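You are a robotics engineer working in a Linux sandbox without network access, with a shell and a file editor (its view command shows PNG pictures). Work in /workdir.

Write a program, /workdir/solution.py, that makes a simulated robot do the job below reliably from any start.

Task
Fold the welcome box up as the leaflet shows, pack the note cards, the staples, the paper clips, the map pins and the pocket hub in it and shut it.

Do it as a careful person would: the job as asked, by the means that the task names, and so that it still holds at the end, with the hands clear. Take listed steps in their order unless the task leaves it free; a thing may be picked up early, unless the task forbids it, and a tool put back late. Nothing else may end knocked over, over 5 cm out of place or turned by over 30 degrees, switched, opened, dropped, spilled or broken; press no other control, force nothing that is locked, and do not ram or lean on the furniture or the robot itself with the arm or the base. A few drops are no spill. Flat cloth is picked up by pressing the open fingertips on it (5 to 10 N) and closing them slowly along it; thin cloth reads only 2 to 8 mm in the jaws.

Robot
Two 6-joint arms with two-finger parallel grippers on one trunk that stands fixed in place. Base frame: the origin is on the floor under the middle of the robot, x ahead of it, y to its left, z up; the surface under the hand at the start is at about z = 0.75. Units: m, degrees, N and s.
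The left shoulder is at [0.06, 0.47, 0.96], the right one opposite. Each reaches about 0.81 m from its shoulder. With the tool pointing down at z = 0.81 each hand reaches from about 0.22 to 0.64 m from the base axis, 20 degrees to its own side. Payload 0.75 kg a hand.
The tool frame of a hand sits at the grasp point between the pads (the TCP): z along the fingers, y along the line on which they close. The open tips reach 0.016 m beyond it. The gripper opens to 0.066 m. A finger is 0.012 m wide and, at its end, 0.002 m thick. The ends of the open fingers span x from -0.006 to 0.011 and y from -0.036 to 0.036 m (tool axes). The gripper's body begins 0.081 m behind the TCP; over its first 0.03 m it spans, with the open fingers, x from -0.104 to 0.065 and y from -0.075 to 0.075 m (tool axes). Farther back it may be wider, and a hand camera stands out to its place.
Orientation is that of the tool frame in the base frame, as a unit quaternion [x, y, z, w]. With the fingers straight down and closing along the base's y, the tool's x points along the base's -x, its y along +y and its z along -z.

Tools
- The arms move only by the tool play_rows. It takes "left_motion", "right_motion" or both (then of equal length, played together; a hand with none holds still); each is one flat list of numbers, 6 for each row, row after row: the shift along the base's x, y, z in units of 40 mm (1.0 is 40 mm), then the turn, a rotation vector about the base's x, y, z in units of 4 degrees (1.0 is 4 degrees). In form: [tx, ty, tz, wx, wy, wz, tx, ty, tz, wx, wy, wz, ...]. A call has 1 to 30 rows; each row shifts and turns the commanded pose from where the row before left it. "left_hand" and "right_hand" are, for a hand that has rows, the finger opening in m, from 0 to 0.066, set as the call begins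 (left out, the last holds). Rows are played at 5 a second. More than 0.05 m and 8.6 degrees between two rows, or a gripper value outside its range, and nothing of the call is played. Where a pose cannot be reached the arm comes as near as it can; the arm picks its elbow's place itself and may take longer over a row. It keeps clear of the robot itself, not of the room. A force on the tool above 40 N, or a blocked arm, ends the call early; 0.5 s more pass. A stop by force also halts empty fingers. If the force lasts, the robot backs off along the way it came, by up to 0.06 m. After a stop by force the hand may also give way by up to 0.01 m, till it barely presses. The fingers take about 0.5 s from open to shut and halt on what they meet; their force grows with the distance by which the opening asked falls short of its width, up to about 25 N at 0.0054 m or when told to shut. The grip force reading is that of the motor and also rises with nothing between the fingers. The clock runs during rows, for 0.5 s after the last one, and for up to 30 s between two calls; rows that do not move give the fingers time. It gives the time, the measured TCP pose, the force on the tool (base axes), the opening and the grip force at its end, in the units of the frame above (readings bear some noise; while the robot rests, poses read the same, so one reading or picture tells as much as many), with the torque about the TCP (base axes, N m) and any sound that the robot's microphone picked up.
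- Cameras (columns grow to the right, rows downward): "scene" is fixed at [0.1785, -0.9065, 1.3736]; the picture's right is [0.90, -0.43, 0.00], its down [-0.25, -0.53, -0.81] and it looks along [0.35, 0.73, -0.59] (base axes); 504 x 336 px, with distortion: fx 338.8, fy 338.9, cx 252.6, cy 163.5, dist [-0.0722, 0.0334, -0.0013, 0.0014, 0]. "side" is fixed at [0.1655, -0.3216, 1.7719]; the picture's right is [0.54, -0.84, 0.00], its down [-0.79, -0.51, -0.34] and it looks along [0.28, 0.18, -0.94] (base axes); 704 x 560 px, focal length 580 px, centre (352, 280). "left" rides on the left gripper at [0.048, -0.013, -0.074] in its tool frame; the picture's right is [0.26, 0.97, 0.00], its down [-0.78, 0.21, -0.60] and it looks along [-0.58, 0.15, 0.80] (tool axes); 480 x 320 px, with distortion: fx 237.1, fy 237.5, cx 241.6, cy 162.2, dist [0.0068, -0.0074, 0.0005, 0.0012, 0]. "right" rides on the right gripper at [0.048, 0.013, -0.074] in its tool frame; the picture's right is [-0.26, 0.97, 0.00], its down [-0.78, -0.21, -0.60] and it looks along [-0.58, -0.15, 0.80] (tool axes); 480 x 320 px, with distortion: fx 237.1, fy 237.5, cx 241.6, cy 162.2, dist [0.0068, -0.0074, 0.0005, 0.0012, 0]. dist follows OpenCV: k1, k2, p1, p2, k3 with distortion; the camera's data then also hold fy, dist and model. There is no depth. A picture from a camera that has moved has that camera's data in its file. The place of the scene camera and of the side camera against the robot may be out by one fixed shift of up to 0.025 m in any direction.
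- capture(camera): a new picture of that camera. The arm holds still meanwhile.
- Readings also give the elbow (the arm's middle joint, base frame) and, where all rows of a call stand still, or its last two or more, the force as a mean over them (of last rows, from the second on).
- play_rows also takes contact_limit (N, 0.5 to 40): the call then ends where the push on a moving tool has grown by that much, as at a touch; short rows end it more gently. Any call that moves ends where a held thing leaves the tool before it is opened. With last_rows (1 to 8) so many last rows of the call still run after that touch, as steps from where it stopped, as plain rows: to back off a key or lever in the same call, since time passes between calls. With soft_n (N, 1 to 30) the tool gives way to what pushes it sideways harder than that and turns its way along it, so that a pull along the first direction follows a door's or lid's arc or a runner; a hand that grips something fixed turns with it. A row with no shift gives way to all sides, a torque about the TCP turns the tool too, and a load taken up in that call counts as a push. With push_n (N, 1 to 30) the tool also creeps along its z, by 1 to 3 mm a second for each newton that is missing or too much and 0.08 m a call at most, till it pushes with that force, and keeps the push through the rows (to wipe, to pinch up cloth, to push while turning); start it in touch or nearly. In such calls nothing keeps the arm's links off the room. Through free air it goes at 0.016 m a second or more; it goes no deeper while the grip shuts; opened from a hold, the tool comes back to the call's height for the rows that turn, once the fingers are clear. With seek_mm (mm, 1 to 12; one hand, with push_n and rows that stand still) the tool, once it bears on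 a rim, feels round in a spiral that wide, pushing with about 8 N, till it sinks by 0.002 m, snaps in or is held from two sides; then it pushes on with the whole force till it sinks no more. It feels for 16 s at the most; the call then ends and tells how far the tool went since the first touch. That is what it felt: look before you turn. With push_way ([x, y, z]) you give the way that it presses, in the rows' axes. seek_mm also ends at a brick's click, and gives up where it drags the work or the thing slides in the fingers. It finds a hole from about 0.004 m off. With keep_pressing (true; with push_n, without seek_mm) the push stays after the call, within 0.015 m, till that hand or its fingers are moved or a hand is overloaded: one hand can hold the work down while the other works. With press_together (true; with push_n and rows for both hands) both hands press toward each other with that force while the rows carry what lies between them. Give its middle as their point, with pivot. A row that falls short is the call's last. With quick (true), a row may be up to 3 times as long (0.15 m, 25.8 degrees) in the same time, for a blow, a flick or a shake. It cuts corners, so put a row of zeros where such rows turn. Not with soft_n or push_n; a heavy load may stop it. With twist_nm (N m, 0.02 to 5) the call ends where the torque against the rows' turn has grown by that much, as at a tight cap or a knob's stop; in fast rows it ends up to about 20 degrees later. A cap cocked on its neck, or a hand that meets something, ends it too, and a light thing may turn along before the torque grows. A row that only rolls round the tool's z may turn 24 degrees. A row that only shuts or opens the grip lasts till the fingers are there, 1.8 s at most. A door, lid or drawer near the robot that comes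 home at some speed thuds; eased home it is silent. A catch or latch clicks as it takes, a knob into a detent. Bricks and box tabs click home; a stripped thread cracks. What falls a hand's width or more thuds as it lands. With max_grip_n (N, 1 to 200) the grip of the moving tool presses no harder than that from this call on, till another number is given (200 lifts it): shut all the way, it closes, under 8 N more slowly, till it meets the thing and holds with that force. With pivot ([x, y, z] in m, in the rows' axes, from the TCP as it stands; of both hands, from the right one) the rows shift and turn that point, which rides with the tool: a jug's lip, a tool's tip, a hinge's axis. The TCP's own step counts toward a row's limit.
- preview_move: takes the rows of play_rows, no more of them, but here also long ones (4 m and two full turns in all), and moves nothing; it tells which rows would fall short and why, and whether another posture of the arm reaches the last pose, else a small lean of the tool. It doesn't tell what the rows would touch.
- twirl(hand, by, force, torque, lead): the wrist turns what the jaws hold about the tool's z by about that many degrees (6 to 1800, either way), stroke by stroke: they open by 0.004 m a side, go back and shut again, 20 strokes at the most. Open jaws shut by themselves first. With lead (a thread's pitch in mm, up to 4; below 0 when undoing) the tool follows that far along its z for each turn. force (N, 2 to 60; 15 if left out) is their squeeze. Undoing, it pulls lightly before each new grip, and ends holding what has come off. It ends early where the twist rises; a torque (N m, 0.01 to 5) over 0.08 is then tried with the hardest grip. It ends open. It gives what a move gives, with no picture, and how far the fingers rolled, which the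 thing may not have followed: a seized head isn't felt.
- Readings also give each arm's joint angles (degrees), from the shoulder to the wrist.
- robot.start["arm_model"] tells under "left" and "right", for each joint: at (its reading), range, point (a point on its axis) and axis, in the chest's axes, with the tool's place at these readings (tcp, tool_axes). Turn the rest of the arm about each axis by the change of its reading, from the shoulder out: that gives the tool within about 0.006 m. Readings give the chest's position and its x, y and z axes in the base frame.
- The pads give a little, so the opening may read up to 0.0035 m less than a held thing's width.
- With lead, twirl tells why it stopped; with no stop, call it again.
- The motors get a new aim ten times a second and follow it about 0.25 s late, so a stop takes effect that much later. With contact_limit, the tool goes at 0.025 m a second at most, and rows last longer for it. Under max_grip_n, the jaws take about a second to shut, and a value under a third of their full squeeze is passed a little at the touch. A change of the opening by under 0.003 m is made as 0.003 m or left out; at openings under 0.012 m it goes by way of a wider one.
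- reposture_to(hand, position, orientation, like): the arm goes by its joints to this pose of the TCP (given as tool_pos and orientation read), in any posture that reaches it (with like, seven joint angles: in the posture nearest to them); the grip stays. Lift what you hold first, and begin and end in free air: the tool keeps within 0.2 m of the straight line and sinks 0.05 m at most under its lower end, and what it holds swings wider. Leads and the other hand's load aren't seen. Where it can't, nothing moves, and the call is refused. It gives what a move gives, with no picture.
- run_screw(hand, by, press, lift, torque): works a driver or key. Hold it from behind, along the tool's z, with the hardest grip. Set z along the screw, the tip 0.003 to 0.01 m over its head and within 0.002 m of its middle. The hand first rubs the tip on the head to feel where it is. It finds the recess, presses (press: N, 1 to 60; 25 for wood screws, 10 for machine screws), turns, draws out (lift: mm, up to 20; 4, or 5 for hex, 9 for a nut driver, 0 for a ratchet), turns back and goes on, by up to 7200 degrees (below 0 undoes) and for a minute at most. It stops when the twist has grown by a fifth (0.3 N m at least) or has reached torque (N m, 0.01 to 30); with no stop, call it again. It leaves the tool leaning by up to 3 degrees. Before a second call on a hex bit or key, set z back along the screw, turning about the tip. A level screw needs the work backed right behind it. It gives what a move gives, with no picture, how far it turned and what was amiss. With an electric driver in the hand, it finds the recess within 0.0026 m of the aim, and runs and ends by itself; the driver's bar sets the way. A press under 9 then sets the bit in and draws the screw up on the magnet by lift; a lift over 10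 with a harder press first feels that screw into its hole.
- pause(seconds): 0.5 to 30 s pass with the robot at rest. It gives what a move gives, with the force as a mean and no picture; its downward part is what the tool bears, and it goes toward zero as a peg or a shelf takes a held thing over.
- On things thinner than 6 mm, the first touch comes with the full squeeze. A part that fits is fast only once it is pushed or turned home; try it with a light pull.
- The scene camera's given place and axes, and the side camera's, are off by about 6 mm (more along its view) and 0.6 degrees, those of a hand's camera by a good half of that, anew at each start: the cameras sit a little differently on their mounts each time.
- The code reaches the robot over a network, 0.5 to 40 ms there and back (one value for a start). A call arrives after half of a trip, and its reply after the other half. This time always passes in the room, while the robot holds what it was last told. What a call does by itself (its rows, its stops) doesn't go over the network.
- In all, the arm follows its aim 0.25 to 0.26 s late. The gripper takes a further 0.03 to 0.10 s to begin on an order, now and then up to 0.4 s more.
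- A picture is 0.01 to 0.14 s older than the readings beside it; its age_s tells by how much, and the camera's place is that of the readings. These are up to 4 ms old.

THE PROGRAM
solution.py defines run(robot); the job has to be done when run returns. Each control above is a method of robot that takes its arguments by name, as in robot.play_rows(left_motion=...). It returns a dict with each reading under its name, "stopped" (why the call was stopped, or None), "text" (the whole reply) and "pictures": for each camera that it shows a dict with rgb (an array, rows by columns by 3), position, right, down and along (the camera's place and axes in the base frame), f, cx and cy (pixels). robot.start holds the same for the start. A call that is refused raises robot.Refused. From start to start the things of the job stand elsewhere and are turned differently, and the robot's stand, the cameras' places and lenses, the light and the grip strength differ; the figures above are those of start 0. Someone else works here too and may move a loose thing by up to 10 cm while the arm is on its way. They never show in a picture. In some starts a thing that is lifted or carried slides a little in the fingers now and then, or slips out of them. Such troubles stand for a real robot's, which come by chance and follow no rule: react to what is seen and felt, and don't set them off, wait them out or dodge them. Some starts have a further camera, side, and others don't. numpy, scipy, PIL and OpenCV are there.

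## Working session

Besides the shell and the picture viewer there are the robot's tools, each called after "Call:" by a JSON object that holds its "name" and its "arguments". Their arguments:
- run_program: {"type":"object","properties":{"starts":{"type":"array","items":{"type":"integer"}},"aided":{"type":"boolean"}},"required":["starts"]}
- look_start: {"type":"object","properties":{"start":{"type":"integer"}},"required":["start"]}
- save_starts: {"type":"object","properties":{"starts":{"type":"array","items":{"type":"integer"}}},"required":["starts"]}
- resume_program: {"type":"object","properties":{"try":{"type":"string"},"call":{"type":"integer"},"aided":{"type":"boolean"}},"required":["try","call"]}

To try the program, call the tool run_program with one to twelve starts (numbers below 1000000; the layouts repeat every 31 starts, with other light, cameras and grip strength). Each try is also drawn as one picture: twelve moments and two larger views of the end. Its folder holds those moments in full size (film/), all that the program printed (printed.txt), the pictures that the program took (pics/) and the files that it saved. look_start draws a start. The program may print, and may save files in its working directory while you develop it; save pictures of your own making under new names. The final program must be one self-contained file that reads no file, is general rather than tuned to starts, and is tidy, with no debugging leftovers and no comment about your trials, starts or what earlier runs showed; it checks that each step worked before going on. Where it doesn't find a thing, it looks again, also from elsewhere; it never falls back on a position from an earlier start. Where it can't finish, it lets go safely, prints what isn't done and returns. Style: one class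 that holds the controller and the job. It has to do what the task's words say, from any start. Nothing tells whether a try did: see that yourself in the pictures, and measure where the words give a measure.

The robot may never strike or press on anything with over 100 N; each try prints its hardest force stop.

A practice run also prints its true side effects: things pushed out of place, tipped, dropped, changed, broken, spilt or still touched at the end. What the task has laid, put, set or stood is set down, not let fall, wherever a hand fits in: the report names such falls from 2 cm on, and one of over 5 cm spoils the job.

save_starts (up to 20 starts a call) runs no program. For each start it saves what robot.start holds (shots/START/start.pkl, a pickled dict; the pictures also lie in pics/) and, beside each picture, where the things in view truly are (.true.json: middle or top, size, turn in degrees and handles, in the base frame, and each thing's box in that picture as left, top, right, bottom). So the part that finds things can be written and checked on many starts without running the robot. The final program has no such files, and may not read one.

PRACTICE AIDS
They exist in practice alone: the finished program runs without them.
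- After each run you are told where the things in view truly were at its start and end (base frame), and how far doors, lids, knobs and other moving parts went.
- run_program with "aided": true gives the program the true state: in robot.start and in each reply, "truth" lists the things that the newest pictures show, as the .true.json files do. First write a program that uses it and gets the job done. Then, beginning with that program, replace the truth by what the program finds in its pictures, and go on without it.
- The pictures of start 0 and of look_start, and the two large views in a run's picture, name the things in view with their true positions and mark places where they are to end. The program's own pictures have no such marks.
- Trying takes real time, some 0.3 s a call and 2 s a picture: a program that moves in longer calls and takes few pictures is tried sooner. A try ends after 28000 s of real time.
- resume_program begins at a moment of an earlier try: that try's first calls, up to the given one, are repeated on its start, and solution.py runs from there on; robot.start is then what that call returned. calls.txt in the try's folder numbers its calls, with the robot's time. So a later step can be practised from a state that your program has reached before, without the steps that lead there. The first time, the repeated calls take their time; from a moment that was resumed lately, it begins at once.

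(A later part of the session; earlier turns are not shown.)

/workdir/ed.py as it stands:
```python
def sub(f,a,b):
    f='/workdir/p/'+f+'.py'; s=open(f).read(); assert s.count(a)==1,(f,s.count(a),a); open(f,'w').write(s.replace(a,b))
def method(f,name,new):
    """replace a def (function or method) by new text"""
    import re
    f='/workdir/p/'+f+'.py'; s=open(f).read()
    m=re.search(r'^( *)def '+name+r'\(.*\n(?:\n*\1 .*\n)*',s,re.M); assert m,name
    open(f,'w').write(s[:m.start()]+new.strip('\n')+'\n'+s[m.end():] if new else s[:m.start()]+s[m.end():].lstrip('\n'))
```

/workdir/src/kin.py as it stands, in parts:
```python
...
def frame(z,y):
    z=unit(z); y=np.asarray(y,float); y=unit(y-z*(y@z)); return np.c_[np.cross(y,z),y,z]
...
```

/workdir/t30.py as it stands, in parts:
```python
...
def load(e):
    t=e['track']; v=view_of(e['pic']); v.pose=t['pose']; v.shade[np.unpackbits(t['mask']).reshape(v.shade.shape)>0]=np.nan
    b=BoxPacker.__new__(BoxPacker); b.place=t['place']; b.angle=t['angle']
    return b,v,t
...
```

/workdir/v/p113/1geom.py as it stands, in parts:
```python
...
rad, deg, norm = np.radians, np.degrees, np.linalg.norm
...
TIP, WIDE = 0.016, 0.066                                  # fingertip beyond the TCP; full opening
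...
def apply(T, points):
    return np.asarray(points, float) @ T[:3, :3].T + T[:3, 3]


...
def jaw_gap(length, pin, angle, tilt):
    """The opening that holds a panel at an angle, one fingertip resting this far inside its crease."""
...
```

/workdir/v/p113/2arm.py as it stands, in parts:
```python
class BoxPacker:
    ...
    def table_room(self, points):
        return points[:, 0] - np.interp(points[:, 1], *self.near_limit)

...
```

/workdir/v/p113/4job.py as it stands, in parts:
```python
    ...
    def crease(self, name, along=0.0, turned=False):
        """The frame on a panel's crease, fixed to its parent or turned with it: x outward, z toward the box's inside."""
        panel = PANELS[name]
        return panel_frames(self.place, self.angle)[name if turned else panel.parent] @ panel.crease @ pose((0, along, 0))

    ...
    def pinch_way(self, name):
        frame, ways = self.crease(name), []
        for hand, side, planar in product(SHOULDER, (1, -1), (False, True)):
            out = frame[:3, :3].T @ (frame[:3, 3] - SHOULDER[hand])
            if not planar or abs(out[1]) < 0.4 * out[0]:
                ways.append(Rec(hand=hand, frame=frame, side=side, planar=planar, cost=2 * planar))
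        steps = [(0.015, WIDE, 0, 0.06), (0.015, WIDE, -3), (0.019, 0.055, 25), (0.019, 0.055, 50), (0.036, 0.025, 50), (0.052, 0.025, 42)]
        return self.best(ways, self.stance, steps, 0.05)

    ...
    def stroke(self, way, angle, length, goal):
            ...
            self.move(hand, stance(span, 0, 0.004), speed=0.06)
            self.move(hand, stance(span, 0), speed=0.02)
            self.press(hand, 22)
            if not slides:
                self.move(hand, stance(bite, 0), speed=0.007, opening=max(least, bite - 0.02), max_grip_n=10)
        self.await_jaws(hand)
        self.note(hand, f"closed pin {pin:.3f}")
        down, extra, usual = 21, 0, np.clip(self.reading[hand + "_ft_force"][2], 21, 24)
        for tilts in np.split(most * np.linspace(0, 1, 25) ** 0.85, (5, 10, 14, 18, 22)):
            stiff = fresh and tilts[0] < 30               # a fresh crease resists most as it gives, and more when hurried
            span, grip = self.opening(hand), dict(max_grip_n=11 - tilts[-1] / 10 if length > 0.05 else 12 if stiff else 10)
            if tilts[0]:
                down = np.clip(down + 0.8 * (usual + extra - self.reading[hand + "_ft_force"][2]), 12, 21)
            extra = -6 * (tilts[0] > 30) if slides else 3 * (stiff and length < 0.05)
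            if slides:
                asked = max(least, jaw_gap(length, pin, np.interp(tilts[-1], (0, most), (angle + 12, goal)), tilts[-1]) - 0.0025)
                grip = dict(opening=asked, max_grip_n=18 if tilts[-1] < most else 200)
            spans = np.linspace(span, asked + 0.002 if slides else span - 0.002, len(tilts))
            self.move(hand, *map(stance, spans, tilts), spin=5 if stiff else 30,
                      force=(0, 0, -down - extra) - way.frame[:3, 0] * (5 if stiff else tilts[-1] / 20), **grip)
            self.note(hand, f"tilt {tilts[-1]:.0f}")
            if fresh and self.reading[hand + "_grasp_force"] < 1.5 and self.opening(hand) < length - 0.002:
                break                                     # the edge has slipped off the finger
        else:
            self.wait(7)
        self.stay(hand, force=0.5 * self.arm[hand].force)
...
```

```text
truly, at the start (base frame, m): welcome box middle [0.389, -0.136, 0.751], turned 178.0 degrees; note cards middle [0.576, 0.111, 0.763], turned -161.0 degrees; welcome box inside top [0.389, -0.138, 0.753], turned 178.0 degrees; staples middle [0.579, 0.202, 0.762], turned -76.0 degrees; paper clips middle [0.516, 0.182, 0.764], turned -71.0 degrees; map pins middle [0.556, 0.296, 0.764], turned -78.0 degrees; pocket hub middle [0.491, 0.275, 0.762], turned -72.0 degrees; welcome box front wall middle [0.392, -0.03, 0.751], turned to -0.0 degrees (shut 90.0, open 0.0); welcome box wall top middle [0.393, -0.003, 0.751], turned to -0.0 degrees (shut 90.0, open 0.0); welcome box right front ear middle [0.267, -0.025, 0.751], turned to -0.0 degrees (shut 90.0, open 0.0); welcome box inner wall middle [0.394, 0.024, 0.751], turned to -0.0 degrees (shut 90.0, open 0.0); welcome box right side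 middle [0.264, -0.132, 0.751], turned to 0.0 degrees (shut 90.0, open 0.0); welcome box left front ear middle [0.518, -0.032, 0.751], turned to -0.0 degrees (shut 90.0, open 0.0); welcome box left side middle [0.515, -0.14, 0.751], turned to 0.0 degrees (shut 90.0, open 0.0); welcome box back wall middle [0.386, -0.242, 0.751], turned to -0.0 degrees (shut 90.0, open 0.0); welcome box right back ear middle [0.261, -0.237, 0.751], turned to 0.0 degrees (shut 90.0, open 0.0)
truly, at the end (base frame, m): welcome box middle [0.369, -0.056, 0.751], turned -174.0 degrees; note cards middle [0.368, -0.066, 0.762], turned 96.0 degrees; staples middle [0.311, -0.04, 0.761], turned -85.0 degrees; paper clips middle [0.422, -0.025, 0.763], turned -83.0 degrees; map pins middle [0.319, -0.102, 0.763], turned -84.0 degrees; pocket hub middle [0.428, -0.094, 0.761], turned -84.0 degrees; welcome box right back ear middle [0.304, -0.142, 0.775], turned to 89.5 degrees (shut 90.0, open 0.0); welcome box back wall middle [0.378, -0.138, 0.776], turned to 87.0 degrees (shut 90.0, open 0.0); goods tray middle [0.548, 0.206, 0.754], turned -164.0 degrees; welcome box left back ear middle [0.452, -0.125, 0.775], turned to 89.7 degrees (shut 90.0, open 0.0); welcome box lid middle [0.37, -0.063, 0.805], turned to 88.6 degrees (shut 90.0, open 0.0); welcome box right lid wing middle [0.275, -0.069, 0.787], turned to 96.7 degrees (shut 90.0, open 0.0); welcome box right side middle [0.269, -0.067, 0.776], turned to 91.6 degrees (shut 90.0, open 0.0); welcome box wall top middle [0.36, 0.022, 0.799], turned to 91.6 degrees (shut 90.0, open 0.0); welcome box front wall middle [0.36, 0.026, 0.776], turned to 89.4 degrees (shut 90.0, open 0.0); welcome box left lid wing middle [0.466, -0.048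, 0.787], turned to 91.0 degrees (shut 90.0, open 0.0)
truly, parts that move: welcome box front wall turns from 90 (shut) to 0 (open) degrees: -0 at the start, -2.2 to 90.8 on the way, 89.4 at the end; welcome box wall top turns from 90 (shut) to 0 (open) degrees: -0 at the start, -0 to 98.6 on the way, 91.6 at the end; welcome box right front ear turns from 90 (shut) to 0 (open) degrees: -0 at the start, -24.5 to 147.1 on the way, 89.6 at the end; welcome box inner wall turns from 90 (shut) to 0 (open) degrees: -0 at the start, -1.1 to 109.2 on the way, 87.5 at the end; welcome box right side turns from 90 (shut) to 0 (open) degrees: 0 at the start, 0 to 145.4 on the way, 91.6 at the end; welcome box left front ear turns from 90 (shut) to 0 (open) degrees: -0 at the start, -43.9 to 147.6 on the way, 89.6 at the end; welcome box left side turns from 90 (shut) to 0 (open) degrees: 0 at the start, -0.1 to 152.1 on the way, 90.4 at the end; welcome box back wall turns from 90 (shut) to 0 (open) degrees: -0 at the start, -0.8 to 90.6 on the way, 87 at the end

start 80: the program ran to its end; ended at 1998 s after 1004 calls; force stops 0; side effects: none; picture: runs/114_start80/film.png
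truly, at the start (base frame, m): welcome box middle [0.338, -0.164, 0.751], turned -178.0 degrees; note cards middle [0.526, 0.102, 0.763], turned -126.0 degrees; welcome box inside top [0.338, -0.166, 0.753], turned -178.0 degrees; staples middle [0.477, 0.178, 0.762], turned -41.0 degrees; paper clips middle [0.437, 0.126, 0.764], turned -36.0 degrees; map pins middle [0.405, 0.243, 0.764], turned -43.0 degrees; pocket hub middle [0.363, 0.189, 0.762], turned -37.0 degrees; welcome box front wall middle [0.334, -0.059, 0.751], turned to -0.0 degrees (shut 90.0, open 0.0); welcome box wall top middle [0.333, -0.031, 0.751], turned to -0.0 degrees (shut 90.0, open 0.0); goods tray middle [0.45, 0.164, 0.754], turned -129.0 degrees; welcome box inner wall middle [0.332, -0.005, 0.751], turned to 0.0 degrees (shut 90.0, open 0.0); welcome box right side middle [0.212, -0.169, 0.751], turned to 0.0 degrees (shut 90.0, open 0.0); welcome box right front ear middle [0.209, -0.062, 0.751], turned to -0.0 degrees (shut 90.0, open 0.0); welcome box left side middle [0.464, -0.16, 0.751], turned to 0.0 degrees (shut 90.0, open 0.0); welcome box back wall middle [0.342, -0.27, 0.751], turned to -0.0 degrees (shut 90.0, open 0.0); welcome box left front ear middle [0.46, -0.053, 0.751], turned to -0.0 degrees (shut 90.0, open 0.0)
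truly, at the end (base frame, m): welcome box middle [0.342, -0.026, 0.751], turned 175.0 degrees; note cards middle [0.342, -0.035, 0.762], turned -96.0 degrees; welcome box inside top [0.342, -0.028, 0.753], turned 175.0 degrees; staples middle [0.287, -0.004, 0.761], turned -96.0 degrees; paper clips middle [0.397, -0.004, 0.763], turned -95.0 degrees; map pins middle [0.284, -0.061, 0.763], turned 86.0 degrees; pocket hub middle [0.396, -0.072, 0.761], turned 86.0 degrees; welcome box back wall middle [0.334, -0.108, 0.776], turned to 87.4 degrees (shut 90.0, open 0.0); goods tray middle [0.453, 0.16, 0.754], turned -129.0 degrees; welcome box left back ear middle [0.408, -0.11, 0.775], turned to 90.5 degrees (shut 90.0, open 0.0); welcome box right back ear middle [0.261, -0.097, 0.775], turned to 90.4 degrees (shut 90.0, open 0.0); welcome box wall top middle [0.349, 0.052, 0.799], turned to 92.7 degrees (shut 90.0, open 0.0); welcome box right front ear middle [0.277, 0.059, 0.775], turned to 89.6 degrees (shut 90.0, open 0.0); welcome box front wall middle [0.349, 0.056, 0.776], turned to 89.4 degrees (shut 90.0, open 0.0); welcome box lid middle [0.341, -0.033, 0.8], turned to 92.1 degrees (shut 90.0, open 0.0); welcome box inner wall middle [0.348, 0.048, 0.776], turned to 86.5 degrees (shut 90.0, open 0.0)
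truly, parts that move: welcome box front wall turns from 90 (shut) to 0 (open) degrees: -0 at the start, -3.6 to 90.8 on the way, 89.4 at the end; welcome box wall top turns from 90 (shut) to 0 (open) degrees: -0 at the start, -0 to 98.6 on the way, 92.7 at the end; welcome box inner wall turns from 90 (shut) to 0 (open) degrees: 0 at the start, -0.9 to 109.8 on the way, 86.5 at the end; welcome box right side turns from 90 (shut) to 0 (open) degrees: 0 at the start, 0 to 155.9 on the way, 91.6 at the end; welcome box right front ear turns from 90 (shut) to 0 (open) degrees: -0 at the start, -57.6 to 148.3 on the way, 89.6 at the end; welcome box left side turns from 90 (shut) to 0 (open) degrees: 0 at the start, -0.1 to 148.1 on the way, 91.5 at the end; welcome box back wall turns from 90 (shut) to 0 (open) degrees: -0 at the start, -1 to 90.6 on the way, 87.4 at the end; welcome box left front ear turns from 90 (shut) to 0 (open) degrees: -0 at the start, -34 to 147.7 on the way, 89.6 at the end

start 83: the program ran to its end; ended at 1954 s after 921 calls; force stops 0; side effects: none; picture: runs/114_start83/film.png
truly, at the start (base frame, m): welcome box middle [0.474, -0.243, 0.751], turned -166.0 degrees; note cards middle [0.385, 0.15, 0.763], turned 96.0 degrees; welcome box inside top [0.474, -0.244, 0.753], turned -166.0 degrees; staples middle [0.472, 0.127, 0.762], turned -179.0 degrees; paper clips middle [0.467, 0.192, 0.764], turned -174.0 degrees; map pins middle [0.57, 0.128, 0.764], turned 179.0 degrees; pocket hub middle [0.564, 0.195, 0.762], turned -175.0 degrees; welcome box right front ear middle [0.326, -0.168, 0.751], turned to -0.0 degrees (shut 90.0, open 0.0); welcome box wall top middle [0.442, -0.113, 0.751], turned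 to -0.0 degrees (shut 90.0, open 0.0); welcome box inner wall middle [0.436, -0.087, 0.751], turned to -0.0 degrees (shut 90.0, open 0.0); welcome box front wall middle [0.449, -0.14, 0.751], turned to -0.0 degrees (shut 90.0, open 0.0); welcome box right side middle [0.352, -0.273, 0.751], turned to 0.0 degrees (shut 90.0, open 0.0); goods tray middle [0.483, 0.155, 0.754], turned 93.0 degrees; welcome box right back ear middle [0.377, -0.375, 0.751], turned to 0.0 degrees (shut 90.0, open 0.0); welcome box left front ear middle [0.57, -0.109, 0.751], turned to -0.0 degrees (shut 90.0, open 0.0); welcome box back wall middle [0.499, -0.346, 0.751], turned to -0.0 degrees (shut 90.0, open 0.0)
truly, at the end (base frame, m): welcome box middle [0.366, -0.087, 0.751], turned -175.0 degrees; note cards middle [0.367, -0.097, 0.762], turned 95.0 degrees; welcome box inside top [0.367, -0.089, 0.753], turned -175.0 degrees; staples middle [0.309, -0.068, 0.761], turned 95.0 degrees; paper clips middle [0.419, -0.055, 0.763], turned 96.0 degrees; map pins middle [0.316, -0.13, 0.763], turned 95.0 degrees; pocket hub middle [0.426, -0.123, 0.761], turned 96.0 degrees; welcome box right back ear middle [0.3, -0.172, 0.775], turned to 89.8 degrees (shut 90.0, open 0.0); welcome box back wall middle [0.374, -0.17, 0.776], turned to 87.4 degrees (shut 90.0, open 0.0); welcome box left back ear middle [0.447, -0.159, 0.775], turned to 89.6 degrees (shut 90.0, open 0.0); goods tray middle [0.483, 0.155, 0.754], turned 93.0 degrees; welcome box lid middle [0.367, -0.094, 0.799], turned to 93.1 degrees (shut 90.0, open 0.0); welcome box right lid wing middle [0.272, -0.1, 0.78], turned to 95.1 degrees (shut 90.0, open 0.0); welcome box right side middle [0.266, -0.097, 0.776], turned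 to 91.6 degrees (shut 90.0, open 0.0); welcome box left lid wing middle [0.462, -0.083, 0.78], turned to 95.4 degrees (shut 90.0, open 0.0); welcome box left side middle [0.467, -0.078, 0.776], turned to 90.7 degrees (shut 90.0, open 0.0)
truly, parts that move: welcome box right front ear turns from 90 (shut) to 0 (open) degrees: -0 at the start, -50.6 to 147.8 on the way, 89.6 at the end; welcome box wall top turns from 90 (shut) to 0 (open) degrees: -0 at the start, -0 to 98.9 on the way, 91.3 at the end; welcome box inner wall turns from 90 (shut) to 0 (open) degrees: -0 at the start, -0.7 to 111.4 on the way, 87.9 at the end; welcome box front wall turns from 90 (shut) to 0 (open) degrees: -0 at the start, -3.3 to 90.9 on the way, 89.4 at the end; welcome box right side turns from 90 (shut) to 0 (open) degrees: 0 at the start, 0 to 152.3 on the way, 91.6 at the end; welcome box right back ear turns from 90 (shut) to 0 (open) degrees: 0 at the start, -50.6 to 154.6 on the way, 89.8 at the end; welcome box left front ear turns from 90 (shut) to 0 (open) degrees: -0 at the start, -29.5 to 146.5 on the way, 89.6 at the end; welcome box back wall turns from 90 (shut) to 0 (open) degrees: -0 at the start, -0.7 to 90.6 on the way, 87.4 at the end

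start 84: the program ran to its end; ended at 610 s after 271 calls; force stops 0; side effects: kit box left side is still touched; picture: runs/114_start84/film.png
truly, at the start (base frame, m): welcome box middle [0.484, -0.189, 0.751], turned 180.0 degrees; note cards middle [0.609, 0.23, 0.763], turned -52.0 degrees; welcome box inside top [0.484, -0.19, 0.753], turned 180.0 degrees; staples middle [0.522, 0.203, 0.762], turned 33.0 degrees; paper clips middle [0.562, 0.15, 0.764], turned 38.0 degrees; map pins middle [0.441, 0.15, 0.764], turned 31.0 degrees; pocket hub middle [0.482, 0.096, 0.762], turned 37.0 degrees; welcome box right front ear middle [0.359, -0.08, 0.751], turned to -0.0 degrees (shut 90.0, open 0.0); welcome box right side middle [0.359, -0.188, 0.751], turned to 0.0 degrees (shut 90.0, open 0.0); welcome box front wall middle [0.485, -0.083, 0.751], turned to -0.0 degrees (shut 90.0, open 0.0); welcome box wall top middle [0.485, -0.055, 0.751], turned to -0.0 degrees (shut 90.0, open 0.0); welcome box inner wall middle [0.485, -0.028, 0.751], turned to -0.0 degrees (shut 90.0, open 0.0); welcome box right back ear middle [0.358, -0.293, 0.751], turned to 0.0 degrees (shut 90.0, open 0.0); welcome box back wall middle [0.484, -0.294, 0.751], turned to -0.0 degrees (shut 90.0, open 0.0); welcome box left front ear middle [0.611, -0.082, 0.751], turned to -0.0 degrees (shut 90.0, open 0.0); welcome box left side middle [0.61, -0.189, 0.751], turned to 0.0 degrees (shut 90.0, open 0.0)
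truly, at the end (base frame, m): welcome box middle [0.181, -0.118, 0.097], turned -24.0 degrees; note cards middle [0.609, 0.23, 0.763], turned -52.0 degrees; welcome box inside top [0.179, -0.119, 0.095], turned -24.0 degrees; staples middle [0.522, 0.203, 0.762], turned 33.0 degrees; paper clips middle [0.562, 0.15, 0.764], turned 38.0 degrees; map pins middle [0.441, 0.15, 0.764], turned 31.0 degrees; pocket hub middle [0.482, 0.096, 0.762], turned 37.0 degrees; goods tray middle [0.529, 0.173, 0.754], turned -55.0 degrees
truly, parts that move: welcome box right front ear turns from 90 (shut) to 0 (open) degrees: -0 at the start, -0 to -0 on the way, -0 at the end; welcome box right side turns from 90 (shut) to 0 (open) degrees: 0 at the start, 0 to 0 on the way, 0 at the end; welcome box front wall turns from 90 (shut) to 0 (open) degrees: -0 at the start, -0 to 0.2 on the way, 0.1 at the end; welcome box wall top turns from 90 (shut) to 0 (open) degrees: -0 at the start, -0 to -0 on the way, -0 at the end; welcome box inner wall turns from 90 (shut) to 0 (open) degrees: -0 at the start, -0 to -0 on the way, -0 at the end; welcome box right back ear turns from 90 (shut) to 0 (open) degrees: 0 at the start, 0 to 0 on the way, 0 at the end; welcome box back wall turns from 90 (shut) to 0 (open) degrees: -0 at the start, -0.3 to 0.1 on the way, -0 at the end; welcome box left front ear turns from 90 (shut) to 0 (open) degrees: -0 at the start, -8.7 to -0 on the way, -1.3 at the end
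Not done: raising the sides, turning the ears in, locking the front wall, raising the back wall, packing the map pins, packing the staples, packing the paper clips, packing the note cards, packing the pocket hub, shutting the lid; the box can't be made out.

start 85: the program ran to its end; ended at 2223 s after 1112 calls; force stops 0; side effects: none; picture: runs/114_start85/film.png
truly, at the start (base frame, m): welcome box middle [0.477, -0.179, 0.751], turned 155.0 degrees; note cards middle [0.661, 0.174, 0.763], turned -80.0 degrees; welcome box inside top [0.476, -0.181, 0.753], turned 155.0 degrees; staples middle [0.572, 0.192, 0.762], turned 5.0 degrees; paper clips middle [0.582, 0.126, 0.764], turned 10.0 degrees; map pins middle [0.475, 0.185, 0.764], turned 3.0 degrees; pocket hub middle [0.485, 0.117, 0.762], turned 9.0 degrees; welcome box right side middle [0.363, -0.126, 0.751], turned to 0.0 degrees (shut 90.0, open 0.0); welcome box right back ear middle [0.319, -0.222, 0.751], turned to 0.0 degrees (shut 90.0, open 0.0); welcome box right front ear middle [0.408, -0.029, 0.751], turned to -0.0 degrees (shut 90.0, open 0.0); goods tray middle [0.564, 0.163, 0.754], turned -83.0 degrees; welcome box back wall middle [0.433, -0.275, 0.751], turned to -0.0 degrees (shut 90.0, open 0.0); welcome box front wall middle [0.522, -0.083, 0.751], turned to -0.0 degrees (shut 90.0, open 0.0); welcome box wall top middle [0.533, -0.058, 0.751], turned to -0.0 degrees (shut 90.0, open 0.0); welcome box right lid wing middle [0.284, -0.32, 0.751], turned to 0.0 degrees (shut 90.0, open 0.0); welcome box inner wall middle [0.544, -0.034, 0.751], turned to -0.0 degrees (shut 90.0, open 0.0)
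truly, at the end (base frame, m): welcome box middle [0.388, -0.037, 0.751], turned -168.0 degrees; note cards middle [0.389, -0.049, 0.762], turned -79.0 degrees; welcome box inside top [0.388, -0.038, 0.753], turned -168.0 degrees; staples middle [0.329, -0.026, 0.761], turned -80.0 degrees; paper clips middle [0.431, 0.002, 0.763], turned -78.0 degrees; map pins middle [0.343, -0.086, 0.763], turned -78.0 degrees; pocket hub middle [0.447, -0.063, 0.761], turned -79.0 degrees; welcome box right back ear middle [0.332, -0.128, 0.775], turned to 90.5 degrees (shut 90.0, open 0.0); welcome box back wall middle [0.405, -0.118, 0.776], turned to 87.5 degrees (shut 90.0, open 0.0); welcome box left back ear middle [0.477, -0.098, 0.776], turned to 90.2 degrees (shut 90.0, open 0.0); goods tray middle [0.564, 0.163, 0.754], turned -83.0 degrees; welcome box right lid wing middle [0.295, -0.06, 0.781], turned to 93.8 degrees (shut 90.0, open 0.0); welcome box wall top middle [0.372, 0.04, 0.799], turned to 90.6 degrees (shut 90.0, open 0.0); welcome box right side middle [0.289, -0.057, 0.776], turned to 91.6 degrees (shut 90.0, open 0.0); welcome box lid middle [0.389, -0.044, 0.799], turned to 92.9 degrees (shut 90.0, open 0.0); welcome box front wall middle [0.371, 0.043, 0.776], turned to 89.4 degrees (shut 90.0, open 0.0)
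truly, parts that move: welcome box right side turns from 90 (shut) to 0 (open) degrees: 0 at the start, 0 to 147.2 on the way, 91.6 at the end; welcome box right back ear turns from 90 (shut) to 0 (open) degrees: 0 at the start, -26.7 to 153 on the way, 90.5 at the end; welcome box right front ear turns from 90 (shut) to 0 (open) degrees: -0 at the start, -26.3 to 146.3 on the way, 89.6 at the end; welcome box back wall turns from 90 (shut) to 0 (open) degrees: -0 at the start, -0.9 to 90.6 on the way, 87.5 at the end; welcome box front wall turns from 90 (shut) to 0 (open) degrees: -0 at the start, -1.9 to 90.6 on the way, 89.4 at the end; welcome box wall top turns from 90 (shut) to 0 (open) degrees: -0 at the start, -0.1 to 98.1 on the way, 90.6 at the end; welcome box right lid wing turns from 90 (shut) to 0 (open) degrees: 0 at the start, 0 to 159.5 on the way, 93.8 at the end; welcome box inner wall turns from 90 (shut) to 0 (open) degrees: -0 at the start, -0 to 109.7 on the way, 88.6 at the end

start 87: the program ran to its end; ended at 1996 s after 954 calls; force stops 0; side effects: none; picture: runs/114_start87/film.png
truly, at the start (base frame, m): welcome box middle [0.4, -0.269, 0.751], turned -165.0 degrees; note cards middle [0.551, 0.028, 0.763], turned -113.0 degrees; welcome box inside top [0.401, -0.271, 0.753], turned -165.0 degrees; staples middle [0.487, 0.091, 0.762], turned -28.0 degrees; paper clips middle [0.459, 0.031, 0.764], turned -23.0 degrees; map pins middle [0.401, 0.138, 0.764], turned -30.0 degrees; pocket hub middle [0.373, 0.076, 0.762], turned -24.0 degrees; welcome box front wall middle [0.374, -0.167, 0.751], turned to -0.0 degrees (shut 90.0, open 0.0); welcome box wall top middle [0.367, -0.141, 0.751], turned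 to -0.0 degrees (shut 90.0, open 0.0); goods tray middle [0.463, 0.072, 0.754], turned -116.0 degrees; welcome box inner wall middle [0.36, -0.115, 0.751], turned to -0.0 degrees (shut 90.0, open 0.0); welcome box right front ear middle [0.252, -0.197, 0.751], turned to -0.0 degrees (shut 90.0, open 0.0); welcome box right side middle [0.279, -0.301, 0.751], turned to 0.0 degrees (shut 90.0, open 0.0); welcome box left front ear middle [0.495, -0.134, 0.751], turned to -0.0 degrees (shut 90.0, open 0.0); welcome box left side middle [0.522, -0.238, 0.751], turned to 0.0 degrees (shut 90.0, open 0.0); welcome box back wall middle [0.427, -0.372, 0.751], turned to -0.0 degrees (shut 90.0, open 0.0)
truly, at the end (base frame, m): welcome box middle [0.33, -0.105, 0.751], turned 180.0 degrees; note cards middle [0.332, -0.116, 0.762], turned -92.0 degrees; welcome box inside top [0.33, -0.107, 0.753], turned 180.0 degrees; staples middle [0.276, -0.08, 0.761], turned -91.0 degrees; paper clips middle [0.386, -0.076, 0.763], turned -88.0 degrees; map pins middle [0.272, -0.141, 0.763], turned -88.0 degrees; pocket hub middle [0.389, -0.142, 0.761], turned -90.0 degrees; welcome box back wall middle [0.329, -0.188, 0.776], turned to 87.4 degrees (shut 90.0, open 0.0); welcome box right back ear middle [0.255, -0.183, 0.775], turned to 90.7 degrees (shut 90.0, open 0.0); welcome box left back ear middle [0.403, -0.183, 0.775], turned to 91.1 degrees (shut 90.0, open 0.0); welcome box lid middle [0.33, -0.112, 0.801], turned to 91.5 degrees (shut 90.0, open 0.0); welcome box right lid wing middle [0.234, -0.108, 0.783], turned to 95.6 degrees (shut 90.0, open 0.0); welcome box left lid wing middle [0.426, -0.109, 0.783], turned to 92.9 degrees (shut 90.0, open 0.0); welcome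 box right side middle [0.229, -0.105, 0.776], turned to 91.0 degrees (shut 90.0, open 0.0); welcome box left side middle [0.43, -0.106, 0.776], turned to 91.6 degrees (shut 90.0, open 0.0); goods tray middle [0.463, 0.072, 0.754], turned -116.0 degrees
truly, parts that move: welcome box front wall turns from 90 (shut) to 0 (open) degrees: -0 at the start, -3.7 to 90.7 on the way, 89.4 at the end; welcome box wall top turns from 90 (shut) to 0 (open) degrees: -0 at the start, -0.1 to 98.7 on the way, 90.1 at the end; welcome box inner wall turns from 90 (shut) to 0 (open) degrees: -0 at the start, -1.1 to 109.9 on the way, 89 at the end; welcome box right front ear turns from 90 (shut) to 0 (open) degrees: -0 at the start, -27.6 to 147.7 on the way, 89.6 at the end; welcome box right side turns from 90 (shut) to 0 (open) degrees: 0 at the start, 0 to 146 on the way, 91 at the end; welcome box left front ear turns from 90 (shut) to 0 (open) degrees: -0 at the start, -68.1 to 145.6 on the way, 89.6 at the end; welcome box left side turns from 90 (shut) to 0 (open) degrees: 0 at the start, 0 to 159.3 on the way, 91.6 at the end; welcome box back wall turns from 90 (shut) to 0 (open) degrees: -0 at the start, -0.9 to 90.6 on the way, 87.4 at the end
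```

```bash
cd /workdir; cat runs/114_start79/out.txt | head -30; echo; cat runs/114_start84/out.txt | head -30
```

```text
cal 2 1 1 3 2 2 2 2 1 1 1 2 2 2 2 1
left [ 0.3 -0.4 -0.  -0.3  1.7  0.4] [2.2 0.  3. ]
right [ 0.3 -0.6 -0.  -0.7 -1.8  0.4] [1.8 2.6 4.6]
box err 1.0 1.8 0.3 @ 0.42 -0.274 352  tray err -3.0 0.0 0.0 edge [0.249 0.317]
MARK surveyed 45 t 139.1
MARK finding the blank 45 t 139.1
shift to [ 0.361 -0.212] 352
56 look r  57 0.96 err -0.7 0.5 0.2 @ 0.369 -0.221 350 
73 face r  83 0.97 err -0.6 -1.0 0.3 rs+4 @ 0.35 -0.215 348 
76 look l  58 0.91 err -3.5 -4.2 0.5 @ 0.35 -0.215 348 
right side hold 159 set 0.5 score -5
95 face r  75 0.93 err -0.7 -1.3 -0.0 rs+12 @ 0.343 -0.213 347  rs=3
98 look l  54 0.90 err 0.3 -0.4 0.3 @ 0.343 -0.213 347 
right side hold 159 set 3.2 score -4
122 face r  76 0.92 err -0.1 -1.6 -0.1 rs-9 @ 0.326 -0.206 345  rs=28
125 look l  51 0.89 err -2.3 -3.7 0.1 @ 0.326 -0.206 345 
right side hold 159 set 28.1 score -4
152 look r  83 0.89 err -0.5 -1.3 0.1 @ 0.319 -0.206 345  rs=62
right side hold 159 set 59.1 score -4
163 gave
165 gave
175 look r  84 0.90 err 0.2 -1.1 0.2 @ 0.301 -0.201 344  rs=80
right side hold 159 set 78.4 score -4
187 gave
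198 look r  82 0.87 err 1.0 -0.8 0.1 @ 0.275 -0.191 342  rs=82
right side hold 159 set 81.1 score -4
shift to [ 0.336 -0.22 ] 350
207 look r  80 0.92 err -0.4 -1.6 -0.1 @ 0.334 -0.217 350 
228 look r  76 0.92 err -0.3 -1.4 0.1 @ 0.297 -0.206 346 
right side hold 170 set 80.7 score -4

cal 1 1 1 1 1 1 1 1 2 1 1 1 1 1 1 1
left [-0.1 -0.   0.2  0.9  0.2  3.8] [-1.   1.8  3.3]
right [ 0.4  0.1 -0.1 -1.8 -1.3 -0.9] [ 5.3  0.4 -6.1]
box err 1.3 -0.5 0.1 @ 0.484 -0.189 180  tray err -1.0 3.0 1.0 edge [0.351 0.311]
MARK surveyed 47 t 155.5
MARK finding the blank 47 t 155.5
shift to [ 0.426 -0.189] 180
58 look r  70 0.97 err 0.7 0.1 0.1 @ 0.434 -0.194 181 
77 face r  43 0.96 err 0.3 0.1 -0.1 @ 0.431 -0.192 181  ls=14
80 look l  57 0.92 err 0.1 0.0 -0.0 @ 0.431 -0.192 181 
left side hold 159 set 14.9 score -14
104 face r  38 0.91 err 0.0 -0.1 -0.2 @ 0.413 -0.194 181  ls=36
107 look l  57 0.92 err 0.6 -0.6 0.0 @ 0.413 -0.194 181 
left side hold 159 set 34.8 score -13
132 look r  47 0.87 err 0.5 0.2 -0.1 @ 0.403 -0.197 182  ls=57
left side hold 159 set 54.6 score -14
143 gave
154 look r  37 0.76 err -0.1 0.0 -0.2 @ 0.38 -0.203 185  ls=78
left side hold 159 set 75.5 score -17
shift to [ 0.411 -0.173] 177
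163 look r  52 0.86 err 0.3 0.7 0.1 @ 0.414 -0.168 174 
175 gave
185 look r  42 0.85 err 0.1 0.1 -0.1 @ 0.389 -0.168 175  ls=80
left side hold 159 set 79.4 score -6
197 gave
208 look r UNSURE 22 0.60 err 16.4 0.3 0.1 ls+18 @ 0.341 -0.172 180 
208 look r  37 0.83 err 0.8 0.3 -0.0 @ 0.341 -0.172 180 
left side hold 170 set 80.2 score -4
219 gave
220 gave
```

```bash
cd /workdir; ./oo 114 | cut -c1-900
```

```text
== 114_start69 ls:6,31,62,81,85,87 rs:8,37,64,85,86,93 lbe:93 rbe:91 lfe:86 rfe:86 wt:13,20 [clicks 2] llw:16,45,71,95 rlw:24,58,93 lf:38,53 [lid 92 0.99 0.32] [END @ 0.322 -0.051 182 rbe=91 wt=90 bw=87 rlw=93 l=92 llw=95 lbe=91 clicks 2] [real 2076 cpu 132 sim 2007.0 calls 1001] unsure 1
== 114_start71 ls:14,40,65,83,83,88 rs:3,28,55,82,86,94 lbe:92 rbe:93 lfe:86 rfe:86 wt:14,18 [clicks 2] llw:20,47,72,94 rlw:5,34,62,94 lf:2,23,55 [lid 89 0.99 0.31] [END @ 0.339 -0.091 187 ls=90 rs=92 bw=87 lbe=89 l=90 rlw=95 rbe=90 llw=94 clicks 2] [real 2292 cpu 141 sim 2227.2 calls 1088] unsure 2
== 114_start73 ls:3,26,55,81,87 rs:20,50,70,86,86 lbe:92 rbe:93 lfe:86 rfe:86 wt:7,31 [clicks 2] llw:-1 (589 llw+13) llw:14,-1,39,68,95 rlw:22,57,94 lf:26,60 [lid 88 0.99 0.31] [END @ 0.358 -0.01 168 l=89 bw=87 lbe=89 lf=90 fw=89 wt=86 iw=94 rfe=90 clicks 2] [real 2164 cpu 141 sim 2139.6 calls 1033] unsure 0
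== 114_start77 ls:6,26,56 [133 STOP ght hand): 40 N] [133 NOTE stopped (right hand) : the force on the tool passed its limit at 40 N (the readings are from after the stop); the] ls:78,81,80,81,83,85,84 [322  left side doesn't stay up fold] ls:85,85,87 rs:16,36,63,83,86,87 lbe:93 rbe:92 lfe:86 rfe:86 wt:14 [clicks 2] llw:12,38,69,96 rlw:38,68,97 lf:1,30,51 [lid 92 0.99 0.31] [END @ 0.373 -0.001 185 fw=89 wt=90 iw=89 lfe=90 rfe=90 bw=87 lf=87 rbe=90 clicks 2] [real 2475 cpu 162 sim 2405.4 calls 1222] unsure 12
== 114_start78 ls:1,12,32,60,74,84,86,90 rs:2,25,56,78,87 lbe:93 rbe:92 lfe:86 rfe:85 wt:15 [clicks 2] llw:29,64,91 rlw:23,54,96 lf:38,53 [lid 88 0.99 0.31] [END @ 0.369 -0.056 186 fw=89 wt=92 rs=92 bw=87 rbe=90 l=89 rlw=97 llw=91 lbe=90 clicks 2] [real 2020 cpu 120 sim 1949.8 calls 960] unsure 0
== 114_start79 (76 -3.5,-4.2mm) rs:0,3,28,59,78,81,81 [249 NOTE heard : thud, thud, thud] [258  box can't be made out fold/look/look/sight] [268  box can't be made out look/look/sight] [278  box can't be made out look/look/sight] [288  box can't be made out look/look/sight] [288 NOT DONE the box can't be made out fold_pair/persist/look/look/sight] [END @ 0.058 -0.479 244 clicks 0] [real 740 cpu 95 sim 629.3 calls 290] unsure 28
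== 114_start80 ls:1,26,46,69,85,88 rs:25,48,68,86,86,92 lbe:92 rbe:92 lfe:86 rfe:87 wt:9,18 [clicks 2] llw:32,58,94 rlw:2,38,65,92 lf:23,56 [lid 92 0.97 0.31] [END @ 0.342 -0.026 175 fw=89 wt=93 iw=86 rfe=90 bw=87 rbe=90 l=92 lbe=90 clicks 2] [real 2079 cpu 124 sim 1998.2 calls 1004] unsure 1
== 114_start81 rs:3,2,21,49,72,82,88 ls:18,39,65,82,85,90 lbe:93 rbe:91 lfe:86 rfe:86 (486 iw-8) wt:15 (510 iw-10) (520 iw-10) [clicks 2] llw:40,69,94 rlw:11,50,71,94 lf:26,54 [lid 90 0.95 0.3] [END @ 0.357 -0.048 189 fw=89 wt=90 rs=92 bw=87 rbe=91 rlw=95 l=92 lbe=91 clicks 2] [real 2149 cpu 124 sim 2075.2 calls 1032] unsure 0
== 114_start83 rs:33,62,84,90 ls:26,52,80,88 lbe:92 rbe:91 lfe:85 rfe:86 wt:15 [clicks 2] llw:40,69,95 rlw:6,42,69,94 lf:41,58 [797  paper clips slipped pack/pack/carry] [lid 93 0.99 0.3] [END @ 0.366 -0.087 185 rs=92 rbe=90 bw=87 rlw=95 l=93 llw=95 lbe=90 ls=91 clicks 2] [real 1973 cpu 118 sim 1953.9 calls 921] unsure 3
== 114_start84 ls:15,35,55,76,79,80 [230 NOTE heard : thud] [239  box can't be made out fold/look/look/sight] [249  box can't be made out look/look/sight] [259  box can't be made out look/look/sight] [269  box can't be made out look/look/sight] [269 NOT DONE the box can't be made out fold_pair/persist/look/look/sight] [END @ 0.181 -0.118 336 tilt140 clicks 0] [real 727 cpu 94 sim 609.7 calls 271] unsure 29
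== 114_start85 rs:23,59,76,80,87 ls:21,45,68,79,83 (331 ls+9 7.1,-2.7mm) ls:83,84,86,88 lbe:92 rbe:92 lfe:86 rfe:85 wt:8 (569 wt+7 iw-11) wt:24 (594 iw-13) (604 iw-13) [clicks 2] llw:22,59,93 rlw:37,64,93 lf:2,2,37,58 [lid 93 0.99 0.3] [END @ 0.388 -0.037 192 rs=92 rbe=90 bw=88 fw=89 wt=91 rlw=94 l=93 lbe=90 clicks 2] [real 2278 cpu 139 sim 2223.1 calls 1112] unsure 1
== 114_start87 rs:2,26,60,83,87 ls:23,37,64,84,86,94 lbe:93 rbe:92 lfe:85 rfe:87 wt:16 [clicks 2] llw:30,63,93 rlw:22,64,94 lf:33,51 [883  note cards didn't come to lie in the box pack/pack] [lid 90 0.99 0.31] [END @ 0.33 -0.105 180 rs=91 ls=92 bw=87 rbe=91 rlw=96 l=92 lbe=91 llw=93 clicks 2] [real 2072 cpu 143 sim 1995.7 calls 954] unsure 11
```

```bash
cd /workdir; sed -n 31,36p runs/114_start79/out.txt; echo; sed -n 31,36p runs/114_start84/out.txt; cat t32.py; python3 t32.py 114_start84 186 231
```

```text
240 gave
249 NOTE heard : thud, thud, thud
250 look r UNSURE 10 0.11 err 254.1 288.1 -74.1 @ 0.058 -0.479 244 
250 look r UNSURE 12 0.16 err 314.5 194.5 -66.9 @ 0.058 -0.479 244 
252 look r UNSURE 3 0.04 err 294.8 213.3 -79.5 @ 0.058 -0.479 244 
252 look r UNSURE 8 0.11 err 315.8 227.7 -69.5 @ 0.058 -0.479 244 

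230 NOTE heard : thud
231 look r UNSURE 5 0.08 err 167.3 -19.8 11.5 @ 0.181 -0.118 336 tilt140
231 look r UNSURE 6 0.10 err 239.1 -35.3 18.6 @ 0.181 -0.118 336 tilt140
233 look r UNSURE 3 0.05 err 219.1 -70.1 7.0 @ 0.181 -0.118 336 tilt140
233 look r UNSURE 3 0.04 err 242.8 -57.7 19.2 @ 0.181 -0.118 336 tilt140
235 look r UNSURE 14 0.26 err 54.5 -97.6 26.5 @ 0.181 -0.118 336 tilt140
"""calls a..b of a run: tool tip in box frame, force"""
import pickle,sys
from lib import *
r='runs/'+sys.argv[1]; a,b=map(int,sys.argv[2:4])
C=pickle.load(open(r+'/calls.pkl','rb')); S=pickle.load(open(r+'/states.pkl','rb')); st=S[max([k for k in S if k<=a] or [min(S)])]; P=st['place']
print('place',P[:2,3].round(3),round(deg(heading(P))))
prev=None
for c in C:
    if a<=c['n']<=b:
        o=[c['n'],'/'.join(w[0] for w in c['where'][-2:])]
        for h in SHOULDER:
            if prev is None or norm(prev[h]['aim']-c[h]['aim'])+norm(prev[h]['ff']-c[h]['ff'])+abs(prev[h]['op']-c[h]['op'])>1e-3 or c['stop']:
                T=inverse(P)@forward(h,c[h]['q']); o+=[h[0],*(apply(T,(0,0,TIP))*1000).round().astype(int),'t',round(deg(np.arccos(-T[2,2]))),'F',*(P[:3,:3].T@c[h]['F']).round().astype(int),'op',round(c[h]['op']*1000),round(c[h]['g']),'|']
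        print(*o,(c['stop'] or '')[11:18])
    prev=c
place [ 0.39  -0.168] 175
186 stroke/travel r -88 -1 60 t 0 F 0 -1 1 op 66 0 | 
187 fold/stroke r -86 0 7 t 0 F -1 -1 1 op 66 0 | 
188 fold/stroke r -86 1 3 t 0 F 0 -1 1 op 66 0 | 
189 stroke/press r -86 1 3 t 0 F 0 1 8 op 66 0 | 
190 stroke/press r -86 1 3 t 1 F -4 -1 20 op 66 0 | 
191 stroke/await_jaws 
192 fold/stroke r -77 2 7 t 9 F -7 -6 15 op 46 4 | 
193 fold/stroke r -72 3 9 t 17 F -7 -4 17 op 39 0 | 
194 fold/stroke r -70 4 10 t 24 F -8 -4 18 op 33 0 | 
195 fold/stroke r -67 5 11 t 31 F -9 -4 18 op 26 2 | 
196 fold/stroke r -65 6 9 t 37 F -7 -1 16 op 17 6 | 
197 fold/stroke l 110 -586 209 t 10 F 0 0 1 op 66 0 | r -63 6 8 t 38 F 0 0 4 op 13 0 | row 1 (
198 fold/stroke r -62 6 6 t 39 F -5 -1 19 op 7 0 | 
199 fold/stroke 
200 fold/stroke 
201 fold/stroke r -61 6 7 t 42 F -6 -2 9 op 9 0 | 
202 fold/stroke r -62 6 10 t 42 F -3 0 8 op 17 0 | 
203 fold/stroke r -65 5 11 t 32 F 1 3 13 op 27 0 | 
204 fold/stroke r -72 5 11 t 21 F 2 4 14 op 42 0 | 
205 fold/stroke r -83 3 3 t 1 F 5 5 12 op 66 0 | 
206 stroke/let_go r -85 2 53 t 1 F -1 1 -3 op 66 0 | 
207 peer/travel r -32 -3 211 t 16 F 0 0 -1 op 66 0 | 
208 peer/snap 
209 stroke/travel r -37 0 60 t 1 F -1 0 1 op 66 0 | 
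210 fold/stroke r -40 0 7 t 1 F -1 0 2 op 66 0 | 
211 fold/stroke r -40 0 3 t 1 F -1 0 2 op 66 0 | 
212 stroke/press r -40 1 3 t 0 F -2 -2 8 op 66 0 | 
213 stroke/press r -40 1 3 t 1 F 0 2 22 op 66 0 | 
214 stroke/await_jaws 
215 fold/stroke r -32 2 7 t 9 F -4 -3 20 op 46 4 | 
216 fold/stroke r -28 2 9 t 18 F -5 -4 19 op 40 0 | 
217 fold/stroke r -26 3 11 t 25 F -8 -6 18 op 34 2 | 
218 fold/stroke r -24 4 11 t 31 F -7 -3 20 op 27 4 | 
219 fold/stroke l 111 -586 210 t 10 F -1 -1 0 op 66 0 | r -20 5 11 t 37 F -2 0 4 op 16 2 | row 4 (
220 fold/stroke l 111 -586 210 t 10 F 0 -1 0 op 66 0 | r -21 5 11 t 37 F -2 0 3 op 16 2 | row 1 (
221 fold/stroke r -18 6 9 t 37 F -7 -3 16 op 15 0 | 
222 fold/stroke r -14 8 7 t 41 F -10 -1 22 op 8 0 | 
223 fold/stroke 
224 fold/stroke r -13 8 7 t 41 F -3 1 9 op 10 0 | 
225 fold/stroke r -14 7 10 t 41 F -2 2 10 op 18 0 | 
226 fold/stroke r -18 6 11 t 31 F 1 2 11 op 28 0 | 
227 fold/stroke r -24 5 11 t 21 F 2 2 10 op 43 0 | 
228 fold/stroke r -34 3 3 t 0 F 4 5 10 op 66 0 | 
229 stroke/let_go r -36 1 57 t 0 F 1 0 -2 op 66 0 | 
230 peer/travel r 15 0 213 t 16 F -1 0 -1 op 66 0 | 
231 peer/snap 
```

```bash
cd /workdir; for s in 73 78 69; do n=$(python3 -c "
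import pickle;C=pickle.load(open('runs/114_start$s/calls.pkl','rb'));print([c['n'] for c in C if c['where'][-1][0]=='tuck_flap' and c['control']=='pause'][0])"); python3 t32.py 114_start$s $((n-5)) $((n+2)); done; diff v/p111/4job.py p/4job.py | grep -n "most\|extra"
```

```text
place [ 0.351 -0.017] 167
1019 shut/tuck_flap r -2 87 35 t 47 F 1 6 2 op 20 0 | 
1020 shut/tuck_flap l 0 -49 64 t 22 F -3 -1 0 op 40 2 | 
1021 shut/tuck_flap r -1 88 34 t 47 F 3 4 1 op 20 0 | 
1022 shut/tuck_flap l 0 -57 54 t 10 F 5 -3 5 op 40 0 | 
1023 shut/tuck_flap l 1 -59 51 t 1 F 3 -3 3 op 40 0 | 
1024 shut/tuck_flap 
1025 tuck_flap/let_go l -2 -58 133 t 1 F -1 -1 -2 op 40 0 | 
1026 shut/tuck_flap r -3 116 47 t 48 F -2 -2 -3 op 20 0 | 
place [ 0.366 -0.055] -173
946 shut/tuck_flap r -4 87 35 t 45 F 1 5 2 op 20 0 | 
947 shut/tuck_flap l 0 -48 65 t 22 F -2 3 0 op 41 2 | 
948 shut/tuck_flap r -3 87 35 t 45 F 0 0 0 op 20 0 | 
949 shut/tuck_flap l 1 -57 54 t 11 F 3 -5 6 op 39 0 | 
950 shut/tuck_flap l 1 -59 51 t 1 F 1 -4 4 op 39 0 | 
951 shut/tuck_flap 
952 tuck_flap/let_go l 1 -58 133 t 1 F 0 0 -3 op 40 0 | 
953 shut/tuck_flap r -3 117 46 t 46 F -2 -2 -2 op 20 0 | 
place [ 0.319 -0.055] -178
987 shut/tuck_flap r -3 88 35 t 45 F 1 4 2 op 20 0 | 
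988 shut/tuck_flap l -3 -46 65 t 22 F -4 3 1 op 41 3 | 
989 shut/tuck_flap r -3 88 35 t 45 F 1 2 1 op 20 0 | 
990 shut/tuck_flap l -3 -56 53 t 10 F 2 -2 3 op 40 0 | 
991 shut/tuck_flap l -2 -59 49 t 0 F 1 -2 3 op 40 0 | 
992 shut/tuck_flap 
993 tuck_flap/let_go l -3 -56 134 t 1 F -1 1 -1 op 40 0 | 
994 shut/tuck_flap r -2 118 46 t 45 F -3 -1 -2 op 20 0 | 
19:<         most = deg(np.arcsin(min(0.766, 0.73 * length / pin))) if slides else min(50, goal - angle - 7)
21:>         most = deg(np.arcsin(min(0.766, 0.69 * length / pin))) if slides else min(50, goal - angle - 7)
36:<         extra = 0
38:>         down, extra, usual = 21, 0, np.clip(self.reading[hand + "_ft_force"][2], 21, 24)
40:<             extra = 5 * stiff
42:>             extra = -6 * (tilts[0] > 30) if slides else 3 * (stiff and length < 0.05)
44:<                       force=(0, 0, -down - extra) - way.frame[:3, 0] * max(extra, tilts[-1] / 20), **grip)
46:>                       force=(0, 0, -down - extra) - way.frame[:3, 0] * (5 if stiff else tilts[-1] / 20), **grip)
56:<         self.move(hand, *[stance(span, most)] * 2, opening=span, max_grip_n=200, force=(0, 0, -7))
57:<         self.move(hand, *[stance(WIDE, t) for t in np.linspace(most, 0, 9)[1:]], opening=WIDE, spin=40)
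```

```bash
cd /workdir; python3 - <<'E'
from ed import *
sub('4job','''        for tilts in np.split(most * np.linspace(0, 1, 25) ** 0.85, (5, 10, 14, 18, 22)):
''','''        for shares in np.split(np.linspace(0, 1, 25) ** 0.85, (5, 10, 14, 18, 22)):
            tilts = most * np.minimum(1, shares / (0.6 if slides else 1))
''')
sub('4job','''                asked = max(least, jaw_gap(length, pin, np.interp(tilts[-1], (0, most), (angle + 12, goal)), tilts[-1]) - 0.0025)
                grip = dict(opening=asked, max_grip_n=18 if tilts[-1] < most else 200)
''','''                bend = np.interp(shares[-1], (0, 0.6, 1), (min(84, angle + 12), min(goal, most + 80), goal))
                asked = max(least, jaw_gap(length, pin, bend, tilts[-1]) - 0.0015)
                grip = dict(opening=asked, max_grip_n=18 if shares[-1] < 1 else 200)
''')
sub('4job','''            extra = -6 * (tilts[0] > 30) if slides else 3 * (stiff and length < 0.05)
            if slides:
''','''            extra = -2 * (tilts[0] > 30) if slides else 3 * (stiff and length < 0.05)
            if slides:                                    # it tilts before it shuts, so that the finger pushes high up on the panel
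''')
sub('4job','0.69 * length / pin','0.73 * length / pin')
sub('4job','''        frame, ways = self.crease(name), []
        for hand, side, planar''','''        frame, ways = self.crease(name), []
        if self.table_room(apply(self.place, [(0, 0, 0), (0, 0.1, 0)]) - 0.045 * frame[:3, 0]).min() < 0.025:
            return None                                   # a stroke may slide the box that way
        for hand, side, planar''')
E
python3 - <<'E'
from lib import *
for L,angle,goal in ((.0475,80,159),(.0475,55,159),(.0475,66,159),(.0402,62,159)):
    reach=L*np.cos(rad(angle)); pin=min(1.1*L,WIDE-reach-.009); most=deg(np.arcsin(min(.766,.73*L/pin)))
    least=min(jaw_gap(L,pin,goal,most)-.001,L-.004); o=[]
    for sh in np.split(np.linspace(0,1,25)**.85,(5,10,14,18,22)):
        t=most*min(1,sh[-1]/.6); b=np.interp(sh[-1],(0,.6,1),(min(84,angle+12),min(goal,most+80),goal))
        o.append(f't{t:.0f} b{b:.0f} g{1000*max(least,jaw_gap(L,pin,b,t)-.0015):.0f}')
    print(angle,round(pin*1000),o)
E
python3 t32.py 114_start77 120 136
```

```text
80 49 ['t16 b99 g49', 't33 b114 g45', 't45 b125 g40', 't45 b138 g32', 't45 b150 g24', 't45 b159 g18']
55 30 ['t18 b90 g39', 't36 b113 g31', 't49 b129 g24', 't50 b141 g18', 't50 b151 g13', 't50 b159 g10']
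66 38 ['t18 b97 g41', 't36 b116 g36', 't49 b129 g30', 't50 b141 g23', 't50 b151 g17', 't50 b159 g13']
62 38 ['t18 b94 g43', 't36 b115 g36', 't49 b129 g30', 't50 b141 g23', 't50 b151 g17', 't50 b159 g14']
place [ 0.311 -0.091] -178
120 stroke/travel r -103 1 54 t 0 F 0 0 1 op 66 0 | 
121 fold/stroke r -104 -1 6 t 0 F 0 -1 1 op 66 0 | 
122 fold/stroke r -104 0 3 t 0 F 1 1 4 op 66 0 | 
123 stroke/press r -104 0 2 t 0 F -1 0 10 op 66 0 | 
124 stroke/press r -104 0 2 t 1 F -3 -1 23 op 66 0 | 
125 stroke/await_jaws 
126 fold/stroke r -89 0 5 t 10 F -3 -4 20 op 34 0 | 
127 fold/stroke r -85 1 8 t 20 F -5 -3 21 op 28 3 | 
128 fold/stroke r -84 1 9 t 28 F -6 -5 20 op 24 2 | 
129 fold/stroke r -81 1 9 t 36 F -2 2 19 op 20 2 | 
130 fold/stroke l -39 -516 207 t 10 F -1 -1 1 op 66 0 | r -81 2 10 t 44 F -1 0 3 op 14 2 | row 4 (
131 fold/stroke r -81 2 8 t 44 F -6 -1 20 op 12 0 | 
132 fold/stroke r -79 2 7 t 49 F -7 -1 14 op 8 5 | 
133 fold/stroke l -38 -516 207 t 9 F 1 0 -1 op 66 0 | r -79 2 9 t 49 F 2 1 5 op 14 0 | ght han
134 fold/stroke r -84 0 13 t 50 F 1 1 -2 op 14 2 | 
135 fold/stroke r -90 2 16 t 50 F 0 -1 -3 op 22 2 | 
136 fold/stroke r -98 3 19 t 38 F -1 -1 -1 op 33 0 | 
```

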